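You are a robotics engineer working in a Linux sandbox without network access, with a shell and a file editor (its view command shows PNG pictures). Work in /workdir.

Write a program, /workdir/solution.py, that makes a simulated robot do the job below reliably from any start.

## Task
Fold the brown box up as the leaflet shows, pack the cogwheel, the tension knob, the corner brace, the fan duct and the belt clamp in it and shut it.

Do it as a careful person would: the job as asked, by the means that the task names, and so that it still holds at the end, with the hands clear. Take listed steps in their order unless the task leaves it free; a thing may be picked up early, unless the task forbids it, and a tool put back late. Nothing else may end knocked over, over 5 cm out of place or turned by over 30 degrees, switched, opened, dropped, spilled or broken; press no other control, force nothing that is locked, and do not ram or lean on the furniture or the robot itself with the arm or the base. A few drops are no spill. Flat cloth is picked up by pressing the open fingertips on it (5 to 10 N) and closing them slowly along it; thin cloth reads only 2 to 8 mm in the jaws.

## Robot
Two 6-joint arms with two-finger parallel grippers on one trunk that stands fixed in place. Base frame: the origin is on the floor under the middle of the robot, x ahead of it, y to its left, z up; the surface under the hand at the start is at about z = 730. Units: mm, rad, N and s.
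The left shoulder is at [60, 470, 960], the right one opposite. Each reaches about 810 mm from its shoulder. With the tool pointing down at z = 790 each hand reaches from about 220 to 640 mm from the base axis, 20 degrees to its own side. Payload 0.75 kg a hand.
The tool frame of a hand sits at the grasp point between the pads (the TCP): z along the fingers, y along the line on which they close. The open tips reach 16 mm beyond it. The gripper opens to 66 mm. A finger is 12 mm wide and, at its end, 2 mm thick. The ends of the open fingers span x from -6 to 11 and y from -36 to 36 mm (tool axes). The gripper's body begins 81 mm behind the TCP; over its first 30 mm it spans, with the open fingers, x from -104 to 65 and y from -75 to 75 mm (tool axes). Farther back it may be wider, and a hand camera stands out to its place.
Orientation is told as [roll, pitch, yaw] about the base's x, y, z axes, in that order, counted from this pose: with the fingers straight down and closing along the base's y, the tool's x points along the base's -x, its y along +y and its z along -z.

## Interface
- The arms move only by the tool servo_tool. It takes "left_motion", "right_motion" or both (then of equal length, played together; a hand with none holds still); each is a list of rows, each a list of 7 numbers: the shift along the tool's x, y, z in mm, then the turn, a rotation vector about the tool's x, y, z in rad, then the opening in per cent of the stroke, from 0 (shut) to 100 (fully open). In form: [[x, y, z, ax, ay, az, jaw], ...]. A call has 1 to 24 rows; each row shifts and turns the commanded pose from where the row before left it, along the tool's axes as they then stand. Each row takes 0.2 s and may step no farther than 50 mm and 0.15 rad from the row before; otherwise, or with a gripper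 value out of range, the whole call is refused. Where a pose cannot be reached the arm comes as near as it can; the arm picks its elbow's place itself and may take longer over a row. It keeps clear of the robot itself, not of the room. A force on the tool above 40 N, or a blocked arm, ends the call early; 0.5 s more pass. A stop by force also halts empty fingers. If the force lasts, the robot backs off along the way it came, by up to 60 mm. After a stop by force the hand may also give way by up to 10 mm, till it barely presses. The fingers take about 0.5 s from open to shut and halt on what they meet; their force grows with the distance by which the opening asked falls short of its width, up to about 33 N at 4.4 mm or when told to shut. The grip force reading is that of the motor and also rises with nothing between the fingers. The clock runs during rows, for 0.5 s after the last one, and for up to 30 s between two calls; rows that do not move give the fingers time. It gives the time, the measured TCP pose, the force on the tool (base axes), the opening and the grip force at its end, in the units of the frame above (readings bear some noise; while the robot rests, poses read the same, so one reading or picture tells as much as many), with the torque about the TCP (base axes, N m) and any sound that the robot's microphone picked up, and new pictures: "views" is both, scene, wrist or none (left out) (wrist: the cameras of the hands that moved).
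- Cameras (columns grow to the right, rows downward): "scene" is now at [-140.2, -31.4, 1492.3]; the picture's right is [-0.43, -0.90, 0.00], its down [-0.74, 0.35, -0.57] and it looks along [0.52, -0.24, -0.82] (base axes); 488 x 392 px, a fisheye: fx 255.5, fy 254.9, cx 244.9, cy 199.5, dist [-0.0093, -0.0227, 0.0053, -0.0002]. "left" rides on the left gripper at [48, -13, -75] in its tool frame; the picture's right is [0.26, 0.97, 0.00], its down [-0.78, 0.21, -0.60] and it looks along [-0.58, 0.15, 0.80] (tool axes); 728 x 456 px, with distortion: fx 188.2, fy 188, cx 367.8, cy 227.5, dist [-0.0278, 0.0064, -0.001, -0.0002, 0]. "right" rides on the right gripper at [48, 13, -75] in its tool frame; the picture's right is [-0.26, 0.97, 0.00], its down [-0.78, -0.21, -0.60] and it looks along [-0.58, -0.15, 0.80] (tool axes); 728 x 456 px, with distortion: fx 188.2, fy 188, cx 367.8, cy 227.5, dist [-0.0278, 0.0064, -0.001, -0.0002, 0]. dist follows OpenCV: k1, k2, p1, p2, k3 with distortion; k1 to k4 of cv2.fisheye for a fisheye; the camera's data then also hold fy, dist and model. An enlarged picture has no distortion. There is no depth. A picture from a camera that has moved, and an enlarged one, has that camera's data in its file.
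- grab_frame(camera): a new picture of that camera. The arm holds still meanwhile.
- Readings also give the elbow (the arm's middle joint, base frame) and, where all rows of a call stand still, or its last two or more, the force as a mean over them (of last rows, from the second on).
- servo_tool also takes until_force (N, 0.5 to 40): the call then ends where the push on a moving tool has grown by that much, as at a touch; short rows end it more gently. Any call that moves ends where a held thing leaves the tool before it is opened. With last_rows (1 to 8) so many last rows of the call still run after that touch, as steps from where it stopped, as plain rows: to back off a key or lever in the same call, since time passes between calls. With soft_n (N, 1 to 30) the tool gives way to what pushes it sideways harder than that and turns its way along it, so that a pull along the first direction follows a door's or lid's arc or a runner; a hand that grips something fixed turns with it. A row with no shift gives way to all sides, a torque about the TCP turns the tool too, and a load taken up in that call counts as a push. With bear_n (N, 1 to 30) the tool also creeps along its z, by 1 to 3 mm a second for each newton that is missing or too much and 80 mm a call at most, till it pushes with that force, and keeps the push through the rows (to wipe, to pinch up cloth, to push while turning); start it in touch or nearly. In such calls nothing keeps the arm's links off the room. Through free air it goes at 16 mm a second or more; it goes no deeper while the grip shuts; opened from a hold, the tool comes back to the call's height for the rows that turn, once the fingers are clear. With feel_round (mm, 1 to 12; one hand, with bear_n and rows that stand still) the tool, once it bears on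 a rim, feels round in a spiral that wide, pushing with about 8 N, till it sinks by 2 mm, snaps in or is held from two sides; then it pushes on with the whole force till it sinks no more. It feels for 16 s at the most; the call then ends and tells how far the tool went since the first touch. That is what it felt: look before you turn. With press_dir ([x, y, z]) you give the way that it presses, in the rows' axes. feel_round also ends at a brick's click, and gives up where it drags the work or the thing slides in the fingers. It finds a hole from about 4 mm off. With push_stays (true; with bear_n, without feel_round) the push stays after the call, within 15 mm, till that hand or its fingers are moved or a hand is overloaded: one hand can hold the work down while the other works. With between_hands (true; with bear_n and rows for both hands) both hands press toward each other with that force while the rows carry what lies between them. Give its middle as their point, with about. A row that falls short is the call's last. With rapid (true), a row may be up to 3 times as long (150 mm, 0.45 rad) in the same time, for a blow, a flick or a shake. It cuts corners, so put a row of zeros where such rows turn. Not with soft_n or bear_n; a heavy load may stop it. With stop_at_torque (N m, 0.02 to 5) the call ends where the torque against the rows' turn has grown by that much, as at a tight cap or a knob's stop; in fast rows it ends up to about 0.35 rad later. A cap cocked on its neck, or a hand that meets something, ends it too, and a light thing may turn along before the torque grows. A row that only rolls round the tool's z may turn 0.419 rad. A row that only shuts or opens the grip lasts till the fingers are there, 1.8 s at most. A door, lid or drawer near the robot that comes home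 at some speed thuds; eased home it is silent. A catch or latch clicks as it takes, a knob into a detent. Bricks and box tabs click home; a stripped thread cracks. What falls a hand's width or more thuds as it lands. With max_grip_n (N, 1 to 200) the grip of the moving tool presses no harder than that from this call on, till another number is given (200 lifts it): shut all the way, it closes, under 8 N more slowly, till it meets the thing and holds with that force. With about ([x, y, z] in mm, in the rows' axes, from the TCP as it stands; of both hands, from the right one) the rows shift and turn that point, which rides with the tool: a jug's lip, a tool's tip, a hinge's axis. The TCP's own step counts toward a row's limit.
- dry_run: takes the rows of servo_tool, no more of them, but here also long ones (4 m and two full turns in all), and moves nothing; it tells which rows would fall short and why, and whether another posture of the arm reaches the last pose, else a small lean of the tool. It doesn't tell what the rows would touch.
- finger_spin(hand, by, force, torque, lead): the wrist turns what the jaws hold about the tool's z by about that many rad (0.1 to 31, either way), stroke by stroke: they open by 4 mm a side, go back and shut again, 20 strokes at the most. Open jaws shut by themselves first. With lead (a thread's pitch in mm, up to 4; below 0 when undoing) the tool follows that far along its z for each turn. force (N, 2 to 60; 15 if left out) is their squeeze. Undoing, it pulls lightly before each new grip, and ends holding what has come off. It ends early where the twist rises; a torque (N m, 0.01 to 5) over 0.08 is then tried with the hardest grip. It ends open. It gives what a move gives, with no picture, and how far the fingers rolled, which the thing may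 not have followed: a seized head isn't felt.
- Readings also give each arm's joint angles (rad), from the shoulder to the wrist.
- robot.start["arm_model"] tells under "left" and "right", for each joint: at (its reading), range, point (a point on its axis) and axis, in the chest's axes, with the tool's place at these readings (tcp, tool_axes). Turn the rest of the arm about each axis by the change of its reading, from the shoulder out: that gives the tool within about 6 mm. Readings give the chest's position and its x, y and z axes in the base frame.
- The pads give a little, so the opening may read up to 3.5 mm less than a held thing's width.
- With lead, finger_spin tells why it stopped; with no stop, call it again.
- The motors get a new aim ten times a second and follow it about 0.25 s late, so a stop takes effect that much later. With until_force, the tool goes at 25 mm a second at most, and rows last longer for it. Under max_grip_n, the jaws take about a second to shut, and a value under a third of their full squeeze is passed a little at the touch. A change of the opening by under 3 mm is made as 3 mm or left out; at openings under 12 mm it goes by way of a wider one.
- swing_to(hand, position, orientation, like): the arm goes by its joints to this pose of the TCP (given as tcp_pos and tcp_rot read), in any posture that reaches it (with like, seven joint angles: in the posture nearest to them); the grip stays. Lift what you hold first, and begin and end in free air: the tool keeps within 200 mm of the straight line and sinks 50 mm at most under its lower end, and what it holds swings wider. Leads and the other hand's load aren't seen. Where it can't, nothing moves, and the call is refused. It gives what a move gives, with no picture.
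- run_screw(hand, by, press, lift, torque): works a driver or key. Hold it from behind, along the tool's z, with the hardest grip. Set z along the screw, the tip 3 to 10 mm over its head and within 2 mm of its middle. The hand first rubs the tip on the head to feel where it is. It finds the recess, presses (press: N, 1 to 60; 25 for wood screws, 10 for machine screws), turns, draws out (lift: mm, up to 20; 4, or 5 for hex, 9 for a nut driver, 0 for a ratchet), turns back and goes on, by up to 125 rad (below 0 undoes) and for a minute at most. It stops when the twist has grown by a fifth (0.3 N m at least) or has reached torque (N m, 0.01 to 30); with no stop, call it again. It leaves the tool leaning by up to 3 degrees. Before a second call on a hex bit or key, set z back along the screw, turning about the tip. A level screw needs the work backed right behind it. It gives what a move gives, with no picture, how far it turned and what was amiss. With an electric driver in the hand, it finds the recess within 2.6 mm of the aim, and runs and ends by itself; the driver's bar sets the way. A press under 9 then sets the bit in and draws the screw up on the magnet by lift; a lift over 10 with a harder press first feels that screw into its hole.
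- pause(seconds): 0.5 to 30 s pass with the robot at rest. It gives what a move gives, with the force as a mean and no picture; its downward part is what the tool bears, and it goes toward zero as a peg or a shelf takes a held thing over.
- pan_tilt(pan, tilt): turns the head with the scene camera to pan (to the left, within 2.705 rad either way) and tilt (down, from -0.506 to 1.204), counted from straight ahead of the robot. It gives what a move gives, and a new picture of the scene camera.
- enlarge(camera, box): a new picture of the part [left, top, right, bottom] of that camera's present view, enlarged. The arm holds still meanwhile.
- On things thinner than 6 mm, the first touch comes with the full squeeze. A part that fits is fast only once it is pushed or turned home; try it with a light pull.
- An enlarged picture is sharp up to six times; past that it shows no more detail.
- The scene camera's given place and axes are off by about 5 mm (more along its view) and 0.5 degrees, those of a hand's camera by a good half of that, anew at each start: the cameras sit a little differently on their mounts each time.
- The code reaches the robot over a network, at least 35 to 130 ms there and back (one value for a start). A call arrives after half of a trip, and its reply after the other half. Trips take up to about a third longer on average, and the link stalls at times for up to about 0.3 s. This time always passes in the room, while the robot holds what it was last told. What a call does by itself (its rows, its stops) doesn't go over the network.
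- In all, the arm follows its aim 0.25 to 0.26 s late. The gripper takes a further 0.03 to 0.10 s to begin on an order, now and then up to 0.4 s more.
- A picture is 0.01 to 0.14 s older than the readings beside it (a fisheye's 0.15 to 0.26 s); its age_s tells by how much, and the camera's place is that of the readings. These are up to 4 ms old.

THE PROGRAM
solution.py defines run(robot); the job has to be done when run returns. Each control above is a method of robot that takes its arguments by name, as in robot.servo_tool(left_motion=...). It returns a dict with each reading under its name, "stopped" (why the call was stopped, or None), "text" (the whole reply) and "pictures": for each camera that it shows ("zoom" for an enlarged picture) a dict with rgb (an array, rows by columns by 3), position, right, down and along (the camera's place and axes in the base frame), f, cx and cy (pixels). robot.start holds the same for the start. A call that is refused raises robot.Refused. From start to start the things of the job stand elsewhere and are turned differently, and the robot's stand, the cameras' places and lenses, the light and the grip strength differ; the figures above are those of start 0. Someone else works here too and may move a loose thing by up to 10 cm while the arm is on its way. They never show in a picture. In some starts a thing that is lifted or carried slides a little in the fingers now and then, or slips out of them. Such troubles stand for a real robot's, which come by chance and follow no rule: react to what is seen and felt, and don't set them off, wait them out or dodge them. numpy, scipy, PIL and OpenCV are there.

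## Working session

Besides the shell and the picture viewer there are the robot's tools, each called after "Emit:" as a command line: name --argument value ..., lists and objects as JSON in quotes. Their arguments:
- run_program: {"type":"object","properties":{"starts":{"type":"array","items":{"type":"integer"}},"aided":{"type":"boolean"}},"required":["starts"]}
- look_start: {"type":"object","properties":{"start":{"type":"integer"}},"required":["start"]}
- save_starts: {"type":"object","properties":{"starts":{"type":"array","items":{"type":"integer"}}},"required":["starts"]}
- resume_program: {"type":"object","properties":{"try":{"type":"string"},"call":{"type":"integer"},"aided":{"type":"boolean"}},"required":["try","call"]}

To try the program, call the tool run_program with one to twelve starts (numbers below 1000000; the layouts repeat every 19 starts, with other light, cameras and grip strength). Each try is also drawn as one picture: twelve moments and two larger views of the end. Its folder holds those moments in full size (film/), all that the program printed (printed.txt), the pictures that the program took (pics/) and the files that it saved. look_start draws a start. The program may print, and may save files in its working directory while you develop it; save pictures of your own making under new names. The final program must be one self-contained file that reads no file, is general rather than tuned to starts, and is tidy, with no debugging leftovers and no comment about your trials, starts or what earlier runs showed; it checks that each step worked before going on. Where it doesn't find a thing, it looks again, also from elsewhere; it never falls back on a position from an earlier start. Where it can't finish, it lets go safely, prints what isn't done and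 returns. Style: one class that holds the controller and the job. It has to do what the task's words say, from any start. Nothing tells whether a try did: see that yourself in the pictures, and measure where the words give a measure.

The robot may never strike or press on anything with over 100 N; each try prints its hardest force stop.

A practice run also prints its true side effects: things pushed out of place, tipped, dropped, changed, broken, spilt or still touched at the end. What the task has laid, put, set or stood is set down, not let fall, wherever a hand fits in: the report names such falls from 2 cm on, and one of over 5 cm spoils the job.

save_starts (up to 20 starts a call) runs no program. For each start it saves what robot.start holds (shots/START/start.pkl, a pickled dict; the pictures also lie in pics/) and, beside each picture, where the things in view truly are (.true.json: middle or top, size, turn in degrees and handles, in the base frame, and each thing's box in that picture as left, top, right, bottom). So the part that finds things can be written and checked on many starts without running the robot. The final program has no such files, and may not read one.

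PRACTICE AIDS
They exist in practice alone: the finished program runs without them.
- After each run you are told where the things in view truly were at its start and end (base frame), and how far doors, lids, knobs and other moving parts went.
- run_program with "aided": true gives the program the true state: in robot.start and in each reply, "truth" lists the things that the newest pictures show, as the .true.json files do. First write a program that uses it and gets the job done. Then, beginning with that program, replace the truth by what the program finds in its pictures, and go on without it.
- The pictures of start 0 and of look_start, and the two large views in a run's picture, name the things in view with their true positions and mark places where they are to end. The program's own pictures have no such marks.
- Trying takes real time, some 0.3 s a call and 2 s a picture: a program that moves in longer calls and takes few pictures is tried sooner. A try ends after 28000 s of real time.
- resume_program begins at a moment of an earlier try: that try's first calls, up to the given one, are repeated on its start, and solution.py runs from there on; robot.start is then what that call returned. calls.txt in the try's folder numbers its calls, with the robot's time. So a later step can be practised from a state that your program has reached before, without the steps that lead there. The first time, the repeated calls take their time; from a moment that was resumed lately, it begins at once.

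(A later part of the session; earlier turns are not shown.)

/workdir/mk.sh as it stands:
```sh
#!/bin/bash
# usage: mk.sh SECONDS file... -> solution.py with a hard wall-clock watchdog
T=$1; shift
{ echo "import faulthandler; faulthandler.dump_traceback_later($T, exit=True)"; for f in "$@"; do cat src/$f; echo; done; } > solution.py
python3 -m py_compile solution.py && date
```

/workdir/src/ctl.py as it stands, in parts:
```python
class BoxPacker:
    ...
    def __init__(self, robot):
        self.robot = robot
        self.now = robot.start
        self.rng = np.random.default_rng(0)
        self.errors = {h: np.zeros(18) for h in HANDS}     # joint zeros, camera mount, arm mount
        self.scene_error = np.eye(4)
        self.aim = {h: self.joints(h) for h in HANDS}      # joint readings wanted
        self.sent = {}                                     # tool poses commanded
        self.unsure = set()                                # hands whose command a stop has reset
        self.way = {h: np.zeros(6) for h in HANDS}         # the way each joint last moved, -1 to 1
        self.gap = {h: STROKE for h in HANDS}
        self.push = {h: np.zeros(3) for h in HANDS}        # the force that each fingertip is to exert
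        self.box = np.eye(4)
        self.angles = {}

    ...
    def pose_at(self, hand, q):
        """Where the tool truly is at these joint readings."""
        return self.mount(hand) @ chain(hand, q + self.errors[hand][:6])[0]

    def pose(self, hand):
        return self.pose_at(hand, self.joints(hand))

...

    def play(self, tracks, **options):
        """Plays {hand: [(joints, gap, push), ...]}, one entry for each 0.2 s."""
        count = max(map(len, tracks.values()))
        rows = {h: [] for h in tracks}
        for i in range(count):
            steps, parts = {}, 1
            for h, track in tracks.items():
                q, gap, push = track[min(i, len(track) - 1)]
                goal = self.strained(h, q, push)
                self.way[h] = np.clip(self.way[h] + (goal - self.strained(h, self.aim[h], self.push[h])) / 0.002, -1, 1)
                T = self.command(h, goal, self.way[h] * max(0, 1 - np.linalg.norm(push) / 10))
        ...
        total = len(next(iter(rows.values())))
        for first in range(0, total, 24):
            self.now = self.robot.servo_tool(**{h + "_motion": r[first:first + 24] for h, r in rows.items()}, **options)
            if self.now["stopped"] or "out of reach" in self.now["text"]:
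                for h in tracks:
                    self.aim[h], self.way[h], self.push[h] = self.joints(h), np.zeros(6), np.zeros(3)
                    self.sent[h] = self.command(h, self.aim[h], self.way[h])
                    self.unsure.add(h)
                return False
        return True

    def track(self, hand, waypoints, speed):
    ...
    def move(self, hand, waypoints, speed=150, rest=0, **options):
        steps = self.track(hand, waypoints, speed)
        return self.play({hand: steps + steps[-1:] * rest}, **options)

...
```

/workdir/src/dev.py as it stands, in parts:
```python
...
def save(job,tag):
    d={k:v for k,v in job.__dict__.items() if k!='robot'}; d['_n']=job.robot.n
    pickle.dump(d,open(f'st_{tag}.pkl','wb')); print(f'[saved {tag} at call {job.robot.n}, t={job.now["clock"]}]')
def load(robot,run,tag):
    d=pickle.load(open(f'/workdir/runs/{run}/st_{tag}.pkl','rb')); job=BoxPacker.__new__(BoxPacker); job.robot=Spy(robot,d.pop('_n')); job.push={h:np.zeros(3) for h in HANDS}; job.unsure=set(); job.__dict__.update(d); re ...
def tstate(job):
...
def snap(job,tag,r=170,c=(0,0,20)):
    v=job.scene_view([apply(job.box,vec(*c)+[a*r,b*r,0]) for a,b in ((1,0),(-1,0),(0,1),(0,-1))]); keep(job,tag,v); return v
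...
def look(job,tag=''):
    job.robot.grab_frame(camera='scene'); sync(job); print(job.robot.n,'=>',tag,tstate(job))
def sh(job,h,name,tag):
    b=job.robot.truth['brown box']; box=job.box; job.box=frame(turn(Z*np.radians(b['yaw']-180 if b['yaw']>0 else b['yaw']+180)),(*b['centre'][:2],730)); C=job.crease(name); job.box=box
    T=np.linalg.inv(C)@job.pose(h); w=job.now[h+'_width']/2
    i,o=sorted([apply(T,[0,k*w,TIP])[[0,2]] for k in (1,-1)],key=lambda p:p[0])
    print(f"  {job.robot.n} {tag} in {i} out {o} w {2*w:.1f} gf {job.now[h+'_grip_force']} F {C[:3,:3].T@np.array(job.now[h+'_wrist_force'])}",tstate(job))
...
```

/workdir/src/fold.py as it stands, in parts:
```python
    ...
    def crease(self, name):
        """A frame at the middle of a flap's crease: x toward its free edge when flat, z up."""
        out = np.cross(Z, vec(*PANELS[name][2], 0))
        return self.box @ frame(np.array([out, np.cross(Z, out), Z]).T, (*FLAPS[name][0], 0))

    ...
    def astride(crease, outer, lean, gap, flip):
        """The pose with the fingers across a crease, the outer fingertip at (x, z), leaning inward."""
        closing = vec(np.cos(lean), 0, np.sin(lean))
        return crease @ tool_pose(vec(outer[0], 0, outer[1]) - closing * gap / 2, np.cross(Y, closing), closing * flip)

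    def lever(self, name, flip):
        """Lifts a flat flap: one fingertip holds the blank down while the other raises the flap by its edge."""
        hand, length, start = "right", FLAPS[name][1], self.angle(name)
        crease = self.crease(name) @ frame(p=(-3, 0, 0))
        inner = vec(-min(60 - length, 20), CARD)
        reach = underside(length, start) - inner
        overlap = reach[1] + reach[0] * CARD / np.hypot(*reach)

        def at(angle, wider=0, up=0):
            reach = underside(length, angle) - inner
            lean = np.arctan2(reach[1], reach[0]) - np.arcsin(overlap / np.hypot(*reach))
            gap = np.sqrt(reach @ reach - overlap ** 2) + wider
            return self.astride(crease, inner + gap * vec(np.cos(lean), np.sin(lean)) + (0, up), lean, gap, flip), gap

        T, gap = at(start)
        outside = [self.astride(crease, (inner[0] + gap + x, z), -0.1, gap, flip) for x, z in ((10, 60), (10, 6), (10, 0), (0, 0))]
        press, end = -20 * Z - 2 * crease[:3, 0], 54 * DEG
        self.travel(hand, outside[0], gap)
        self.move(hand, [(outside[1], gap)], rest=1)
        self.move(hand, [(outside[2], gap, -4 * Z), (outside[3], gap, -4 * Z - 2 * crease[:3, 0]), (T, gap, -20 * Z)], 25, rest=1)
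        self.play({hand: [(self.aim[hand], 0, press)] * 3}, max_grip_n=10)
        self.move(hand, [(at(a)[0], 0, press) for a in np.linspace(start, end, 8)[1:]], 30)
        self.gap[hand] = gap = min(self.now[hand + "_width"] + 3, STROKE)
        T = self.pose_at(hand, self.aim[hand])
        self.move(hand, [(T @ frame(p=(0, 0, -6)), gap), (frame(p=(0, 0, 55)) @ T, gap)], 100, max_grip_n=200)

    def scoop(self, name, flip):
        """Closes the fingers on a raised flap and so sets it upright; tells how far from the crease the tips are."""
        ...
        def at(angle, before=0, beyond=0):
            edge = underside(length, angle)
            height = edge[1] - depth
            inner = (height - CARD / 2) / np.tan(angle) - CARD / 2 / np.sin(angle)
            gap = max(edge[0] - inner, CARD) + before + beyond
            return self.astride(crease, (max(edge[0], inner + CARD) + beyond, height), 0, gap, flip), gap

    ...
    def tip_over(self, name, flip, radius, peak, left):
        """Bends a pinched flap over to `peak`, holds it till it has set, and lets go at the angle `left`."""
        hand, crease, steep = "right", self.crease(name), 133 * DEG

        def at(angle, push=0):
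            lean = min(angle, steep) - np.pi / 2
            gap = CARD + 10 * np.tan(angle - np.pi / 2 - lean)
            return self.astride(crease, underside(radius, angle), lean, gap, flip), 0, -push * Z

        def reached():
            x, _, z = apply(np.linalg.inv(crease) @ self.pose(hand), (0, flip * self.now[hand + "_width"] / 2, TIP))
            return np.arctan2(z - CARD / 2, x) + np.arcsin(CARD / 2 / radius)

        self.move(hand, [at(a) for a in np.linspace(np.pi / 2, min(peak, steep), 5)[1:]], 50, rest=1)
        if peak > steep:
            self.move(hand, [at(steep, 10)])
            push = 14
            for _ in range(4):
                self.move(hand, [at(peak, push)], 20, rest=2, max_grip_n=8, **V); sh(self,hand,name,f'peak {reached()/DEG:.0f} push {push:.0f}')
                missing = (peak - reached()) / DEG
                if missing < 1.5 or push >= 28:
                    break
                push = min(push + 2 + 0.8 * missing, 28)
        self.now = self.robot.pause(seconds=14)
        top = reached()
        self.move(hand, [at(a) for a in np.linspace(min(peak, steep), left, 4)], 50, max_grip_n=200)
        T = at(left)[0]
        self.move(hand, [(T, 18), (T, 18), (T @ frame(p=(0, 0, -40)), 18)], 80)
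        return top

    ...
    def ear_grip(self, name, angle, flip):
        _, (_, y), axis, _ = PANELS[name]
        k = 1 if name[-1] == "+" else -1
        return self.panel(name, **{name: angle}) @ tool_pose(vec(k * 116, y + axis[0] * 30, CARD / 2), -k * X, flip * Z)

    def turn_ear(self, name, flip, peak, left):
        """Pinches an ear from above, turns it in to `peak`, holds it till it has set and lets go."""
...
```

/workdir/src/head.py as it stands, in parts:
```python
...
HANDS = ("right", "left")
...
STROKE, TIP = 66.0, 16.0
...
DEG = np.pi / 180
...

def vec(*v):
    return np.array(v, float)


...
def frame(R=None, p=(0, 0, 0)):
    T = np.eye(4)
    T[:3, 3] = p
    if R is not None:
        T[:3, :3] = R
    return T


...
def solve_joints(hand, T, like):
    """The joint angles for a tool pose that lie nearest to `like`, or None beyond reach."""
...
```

```bash
cd /workdir; ./pr | head -14
```

```text
  36 peak 142 push 14 in [-23.2  21.4] out [-21.   23.4] w 3.0 gf 9.6 F [ 3.8  0.8 15.4] box [391.0, -198.0, 731.0] -10.0 tilt 0 | side+=138 back ear+=-3 front ear+=-3 side-=1
  37 peak 146 push 19 in [-25.9  18.8] out [-22.8  21.6] w 4.1 gf 8.4 F [ 4.1  0.6 15.3] box [391.0, -198.0, 731.0] -10.0 tilt 0 | side+=142 back ear+=-10 front ear+=-10 side-=1
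41 => set box [393.0, -201.0, 732.0] -10.0 tilt 0 | side+=87 back ear+=-12 front ear+=-11 front=1 side-=1
   !! 47 servo_tool stopped in row 1 (right hand): the force on the tool passed its limit at 41 N (the readings are from after the stop); the commanded pose is now the measured one
48 => lever box [396.0, -201.0, 731.0] -10.0 tilt 0 | side-=20 front ear-=1 front=1 side+=87 back ear+=-12
  57 peak 144 push 14 in [-25.9  20.6] out [-23.1  23.1] w 3.7 gf 7.5 F [ 9.3  6.9 17.2] box [384.0, -201.0, 731.0] -10.0 tilt 0 | side-=140 back ear-=-7 front ear-=-7 side+=87 back ear+=-12
61 => set box [380.0, -201.0, 732.0] -11.0 tilt 0 | side-=86 back ear-=-4 front ear-=-3 side+=87 back ear+=-12
[saved sides at call 62, t=150.1]
66 pinched: r tips [ 93.7 108.6  29.9] [ 91.9 108.9  30. ] w 1.9 gf 23.2 F [-0.8 -0.6  6.5] box [379.0, -201.0, 732.0] -10.0 tilt 0 | front ear+=-12 side+=87 front ear-=-3 back ear+=-12 side-=85
68 peak: r tips [70.5 51.7 30.5] [72.2 50.8 30.4] w 1.9 gf 22.8 F [-0.5  1.1  4. ] box [379.0, -202.0, 732.0] -10.0 tilt 0 | front ear+=150 side+=88 back ear+=-12 side-=85 front ear-=-3
72 => front ear+ box [380.0, -203.0, 732.0] -10.0 tilt 0 | front ear+=90 side+=87 front ear-=-3 side-=85 back ear+=-12
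75 pinched: r tips [-89.7 108.6  30.7] [-91.6 108.5  30.6] w 1.9 gf 22.4 F [2.6 7.3 7.6] box [380.0, -203.0, 732.0] -10.0 tilt 0 | front ear-=-3 side-=85 front ear+=90 side+=87 back ear-=-4
Traceback (most recent call last):
```

```bash
cd /workdir; python3 - <<'E'
s=open('src/head.py').read()
s=s.replace('''def vec(*v):''','''class Stopped(Exception):
    """A motion was cut short."""


def vec(*v):''')
open('src/head.py','w').write(s)
s=open('src/ctl.py').read()
s=s.replace('''    def play(self, tracks, **options):
        """Plays {hand: [(joints, gap, push), ...]}, one entry for each 0.2 s."""
''','''    def play(self, tracks, grip=200, **options):
        """Plays {hand: [(joints, gap, push), ...]}, one entry for each 0.2 s, squeezing with `grip` N at most."""
        if any(self.grip[h] != grip for h in tracks):
            options["max_grip_n"] = grip
            self.grip.update(dict.fromkeys(tracks, grip))
''')
s=s.replace('''                return False
        return True
''','''                raise Stopped(self.now["stopped"] or "out of reach")
''')
s=s.replace('''        self.push = {h: np.zeros(3)''','''        self.grip = {h: 200 for h in HANDS}
        self.push = {h: np.zeros(3)''')
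s=s.replace("return self.play(","self.play(")
s+='''

    def roll_for(self, hand, T):
        """1 or -1: whether T or T rolled half a turn leaves the wrist more room."""
        q = solve_joints(hand, T, vec(0, 0, 0, 0, 1, 0))
        return 1 if q is None or abs(q[5]) < np.pi / 2 else -1

    def back_off(self, hand):
        """Lets go of whatever the fingers hold and draws them out."""
        self.gap[hand] = gap = min(max(self.now[hand + "_width"] + 6, 16), STROKE)
        T = self.pose(hand)
        for _ in range(3):
            try:
                self.move(hand, [(T @ frame(p=(0, 0, -6)), gap), (frame(p=(0, 0, 35)) @ T @ frame(p=(0, 0, -30)), gap)], 80)
                return
            except Stopped:
                pass
'''
open('src/ctl.py','w').write(s)
s=open('src/dev.py').read()
s=s.replace("job.unsure=set(); ","job.unsure=set(); job.grip={h:200 for h in HANDS}; ")
open('src/dev.py','w').write(s)
s=open('src/fold.py').read()
s=s.replace("max_grip_n=10","grip=10").replace("max_grip_n=8","grip=8").replace(", max_grip_n=200","")
s=s.replace('''for a in np.linspace(start, end, 8)[1:]], 30)
        self.gap[hand] = gap = min(self.now[hand + "_width"] + 3, STROKE)
        T = self.pose_at(hand, self.aim[hand])
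        self.move(hand, [(T @ frame(p=(0, 0, -6)), gap), (frame(p=(0, 0, 55)) @ T, gap)], 100)
''','''for a in np.linspace(start, end, 8)[1:]], 30, grip=10, **V); sh(self,hand,name,'lev')
        self.move(hand, [(at(end)[0], 0, press / 4)], rest=1, grip=3)
        self.back_off(hand)
''')
s=s.replace("        self.now = self.robot.pause(seconds=14)\n        top","        self.now = self.robot.pause(seconds=14)\n        top")
open('src/fold.py','w').write(s)
E
cat > src/x9.py <<'E'
def run(robot):
    job=load(robot,'030_start18','sides'); h='right'
    for n in ('front ear+','front ear-','back ear+','back ear-'):
        job.turn_ear(n,job.roll_for(h,job.ear_grip(n,75*DEG,1)),155*DEG,92*DEG); look(job,n)
    snap(job,'ears'); save(job,'ears')
    n='inner'; flip=job.roll_for(h,job.astride(job.crease(n),(0,20),20*DEG,10,1)); print(flip)
    job.lever(n,flip); look(job,'lever'); snap(job,'lev')
    r=job.scoop(n,flip); look(job,'scoop'); job.tip_over(n,flip,r,133*DEG,90*DEG); look(job,'set'); snap(job,'inner'); save(job,'inner')
E
./mk.sh 500 head.py ctl.py see.py fold.py dev.py x9.py
```

```text
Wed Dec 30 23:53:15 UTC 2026
```

Emit:
resume_program --try "030_start18" --call 62 --aided true

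```text
start 18: the program crashed; ended at 309 s after 52 calls; force stops 1, the hardest at 41 N; side effects: ctl driver0 was pushed out of place; picture: runs/031_start18/film.png
truly, at the start (base frame, mm): brown box middle [404.0, -144.0, 731.0], turned 170.0 degrees; cogwheel middle [613.0, 172.0, 738.0], turned -156.0 degrees; brown box inside top [404.0, -146.0, 733.0], turned 170.0 degrees; tension knob middle [462.0, 131.0, 738.0], turned 95.0 degrees; corner brace middle [564.0, 105.0, 739.0], turned -170.0 degrees; fan duct middle [473.0, 245.0, 738.0], turned 7.0 degrees; belt clamp middle [398.0, 122.0, 738.0], turned 79.0 degrees; brown box right side middle [297.0, -125.0, 731.0], turned to -0.0 degrees (shut 90.0, open 0.0); top bearing middle [375.0, 360.0, 735.0], turned -90.0 degrees; bed spacer middle [440.0, 375.0, 738.0], turned -90.0 degrees; hand knob middle [315.0, 360.0, 739.0], turned -90.0 degrees; brown box right front ear middle [316.0, -20.0, 731.0], turned to -0.0 degrees (shut 90.0, open 0.0); brown box front wall middle [423.0, -42.0, 731.0], turned to -0.0 degrees (shut 90.0, open 0.0); brown box right back ear middle [278.0, -227.0, 731.0], turned to 0.0 degrees (shut 90.0, open 0.0); brown box wall top middle [427.0, -16.0, 731.0], turned to -0.0 degrees (shut 90.0, open 0.0); brown box back wall middle [386.0, -247.0, 731.0], turned to -0.0 degrees (shut 90.0, open 0.0)
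truly, at the end (base frame, mm): brown box middle [372.0, -271.0, 732.0], turned 173.0 degrees; cogwheel middle [613.0, 172.0, 738.0], turned -156.0 degrees; brown box inside top [372.0, -273.0, 733.0], turned 173.0 degrees; tension knob middle [462.0, 131.0, 738.0], turned 95.0 degrees; corner brace middle [564.0, 105.0, 739.0], turned -170.0 degrees; fan duct middle [473.0, 245.0, 738.0], turned 7.0 degrees; belt clamp middle [398.0, 122.0, 738.0], turned 79.0 degrees; brown box inner wall middle [391.0, -118.0, 739.0], turned to 13.1 degrees (shut 90.0, open 0.0); brown box wall top middle [388.0, -142.0, 732.0], turned to 5.4 degrees (shut 90.0, open 0.0); brown box front wall middle [385.0, -167.0, 732.0], turned to 0.2 degrees (shut 90.0, open 0.0); brown box left front ear middle [441.0, -197.0, 756.0], turned to 83.8 degrees (shut 90.0, open 0.0); brown box right front ear middle [322.0, -185.0, 756.0], turned to 87.1 degrees (shut 90.0, open 0.0); brown box left side middle [460.0, -281.0, 754.0], turned to 86.3 degrees (shut 90.0, open 0.0); brown box right side middle [285.0, -261.0, 754.0], turned to 85.6 degrees (shut 90.0, open 0.0); brown box left back ear middle [425.0, -358.0, 756.0], turned to 86.3 degrees (shut 90.0, open 0.0); brown box right back ear middle [300.0, -344.0, 756.0], turned to 84.1 degrees (shut 90.0, open 0.0)
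truly, parts that move: brown box right side turns from 90 (shut) to 0 (open) degrees: -0 at the start, -0 to 143.5 on the way, 85.6 at the end; brown box right front ear turns from 90 (shut) to 0 (open) degrees: -0 at the start, -15.8 to 149.8 on the way, 87.1 at the end; brown box front wall turns from 90 (shut) to 0 (open) degrees: -0 at the start, -0.2 to 8.6 on the way, 0.2 at the end; brown box right back ear turns from 90 (shut) to 0 (open) degrees: 0 at the start, -16.3 to 146 on the way, 84.1 at the end; brown box wall top turns from 90 (shut) to 0 (open) degrees: -0 at the start, -0 to 18.6 on the way, 5.4 at the end; brown box back wall turns from 90 (shut) to 0 (open) degrees: -0 at the start, -0.7 to 0.4 on the way, -0 at the end; brown box left side turns from 90 (shut) to 0 (open) degrees: 86.2 at the start, 85.4 to 147.4 on the way, 86.3 at the end; brown box left back ear turns from 90 (shut) to 0 (open) degrees: 0 at the start, -27.1 to 148.6 on the way, 86.3 at the end
+=148 side+=88 back=-1 front ear+=84 wing+=1 side-=86 back ear-=-4
90 => back ear+ box [388.0, -213.0, 732.0] -15.0 tilt 0 | back ear+=86 side+=86 wing+=1 back ear-=-4 front ear+=84 side-=86 front ear-=87
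93 pinched: r tips [ -89.4 -107.8   31. ] [ -91.2 -107.6   30.9] w 1.9 gf 22.7 F [0.  2.6 7.1] box [388.0, -213.0, 732.0] -15.0 tilt 0 | back ear-=-5 side-=86 back ear+=86 front ear-=87 side+=86
95 peak: r tips [-77.5 -52.6  32. ] [-75.8 -53.4  32.1] w 1.9 gf 22.8 F [-3.  -8.4  6.2] box [381.0, -201.0, 732.0] -8.0 tilt 0 | back ear-=146 side-=86 front ear-=87 back ear+=86 side+=86
99 => back ear- box [381.0, -197.0, 732.0] -8.0 tilt 0 | back ear-=84 side-=86 back ear+=86 front ear-=87 side+=86 front ear+=84
[saved ears at call 100, t=281.8]
1
  105 lev in [-2.4  3.9] out [2.9 8. ] w 6.7 gf 0.0 F [-1.5  0.8 13.5] box [379.0, -204.0, 732.0] -8.0 tilt 0 | top=3 inner=10 front ear-=87 front ear+=84 side-=86 side+=86 back ear+=86 back ear-=84
108 => lever box [379.0, -203.0, 732.0] -8.0 tilt 0 | top=4 front ear-=87 front ear+=84 inner=10 side-=86 side+=86 back ear-=84 back ear+=86
113 => scoop box [377.0, -224.0, 732.0] -8.0 tilt 0 | inner=30 top=19 front=9 front ear-=87 front ear+=84 side-=86 side+=86 back ear+=86 back ear-=84
   !! 114 servo_tool stopped in row 8 (right hand): the held thing left the tool; the commanded pose is now the measured one
Traceback (most recent call last):
  File "solution.py", line 728, in run
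    r=job.scoop(n,flip); look(job,'scoop'); job.tip_over(n,flip,r,133*DEG,90*DEG); look(job,'set'); snap(job,'inner'); save(job,'inner')
                                            ~~~~~~~~~~~~^^^^^^^^^^^^^^^^^^^^^^^^^
  File "solution.py", line 625, in tip_over
    self.move(hand, [at(a) for a in np.linspace(np.pi / 2, min(peak, steep), 5)[1:]], 50, rest=1)
    ~~~~~~~~~^^^^^^^^^^^^^^^^^^^^^^^^^^^^^^^^^^^^^^^^^^^^^^^^^^^^^^^^^^^^^^^^^^^^^^^^^^^^^^^^^^^^
  File "solution.py", line 338, in move
    self.play({hand: steps + steps[-1:] * rest}, **options)
    ~~~~~~~~~^^^^^^^^^^^^^^^^^^^^^^^^^^^^^^^^^^^^^^^^^^^^^^
  File "solution.py", line 316, in play
    raise Stopped(self.now["stopped"] or "out of reach")
<run_path>.Stopped: stopped in row 8 (right hand): the held thing left the tool; the commanded pose is now the measured one
```

```bash
cd /workdir; ./pr | grep -v pinched | head -14
```

```text
68 peak: r tips [71.4 50.5 27.7] [73.1 49.7 27.6] w 1.9 gf 22.9 F [-4.2 -4.2  2.8] box [385.0, -215.0, 732.0] -3.0 tilt 0 | front ear+=146 side+=86 back ear+=-12 side-=85 front ear-=-3
72 => front ear+ box [386.0, -215.0, 732.0] -3.0 tilt 0 | front ear+=84 side+=86 front ear-=-3 side-=85 back ear+=-12
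77 peak: r tips [-73.9  50.2  32.4] [-75.9  49.2  32.2] w 2.2 gf 23.0 F [6.7 3.2 5.2] box [377.0, -223.0, 732.0] -8.0 tilt 0 | front ear-=149 side-=88 front ear+=84 back ear-=-4 side+=86
81 => front ear- box [376.0, -222.0, 732.0] -8.0 tilt 0 | front ear-=87 side-=86 front ear+=84 side+=86 back ear-=-4
86 peak: r tips [ 74.2 -50.9  31.1] [ 72.2 -51.9  31.2] w 2.2 gf 23.0 F [-8.4 -5.9  5.3] box [387.0, -214.0, 732.0] -15.0 tilt 0 | back ear+=148 side+=88 back=-1 front ear+=84 wing+=1 side-=86 back ear-=-4
90 => back ear+ box [388.0, -213.0, 732.0] -15.0 tilt 0 | back ear+=86 side+=86 wing+=1 back ear-=-4 front ear+=84 side-=86 front ear-=87
95 peak: r tips [-77.5 -52.6  32. ] [-75.8 -53.4  32.1] w 1.9 gf 22.8 F [-3.  -8.4  6.2] box [381.0, -201.0, 732.0] -8.0 tilt 0 | back ear-=146 side-=86 front ear-=87 back ear+=86 side+=86
99 => back ear- box [381.0, -197.0, 732.0] -8.0 tilt 0 | back ear-=84 side-=86 back ear+=86 front ear-=87 side+=86 front ear+=84
[saved ears at call 100, t=281.8]
1
  105 lev in [-2.4  3.9] out [2.9 8. ] w 6.7 gf 0.0 F [-1.5  0.8 13.5] box [379.0, -204.0, 732.0] -8.0 tilt 0 | top=3 inner=10 front ear-=87 front ear+=84 side-=86 side+=86 back ear+=86 back ear-=84
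108 => lever box [379.0, -203.0, 732.0] -8.0 tilt 0 | top=4 front ear-=87 front ear+=84 inner=10 side-=86 side+=86 back ear-=84 back ear+=86
113 => scoop box [377.0, -224.0, 732.0] -8.0 tilt 0 | inner=30 top=19 front=9 front ear-=87 front ear+=84 side-=86 side+=86 back ear+=86 back ear-=84
   !! 114 servo_tool stopped in row 8 (right hand): the held thing left the tool; the commanded pose is now the measured one
```

```bash
cd /workdir; ls; ls src runs; cat mk.sh
```

```text
__pycache__
a1.py
a10.py
a11.py
a12.py
a13.py
a2.py
a3.py
a4.py
a5.py
a6.py
a7.py
a8.py
a9.py
b1.py
calfit.pkl
mk.sh
mock0.py
pics
plot.py
pr
runs
shots
solution.py
src
start0
tools.py
v
vw.py
runs:
002_start0
003_start0
004_start7
005_start18
005_start5
006_start18
006_start5
007_start18
008_start18
009_start18
010_start18
011_start18
012_start18
013_start18
014_start18
015_start18
016_start18
017_start18
018_start18
019_start18
020_start18
021_start18
022_start18
023_start18
024_start18
025_start18
026_start18
027_start18
028_start18
029_start18
030_start18
031_start18

src:
base.py
ctl.py
dev.py
e1.py
e2.py
fit0.py
fold.py
head.py
lev.py
see.py
vis.py
x1.py
x2.py
x3.py
x4.py
x5.py
x6.py
x7.py
x8.py
x9.py
y1.py
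#!/bin/bash
# usage: mk.sh SECONDS file... -> solution.py with a hard wall-clock watchdog
T=$1; shift
{ echo "import faulthandler; faulthandler.dump_traceback_later($T, exit=True)"; for f in "$@"; do cat src/$f; echo; done; } > solution.py
python3 -m py_compile solution.py && date
```

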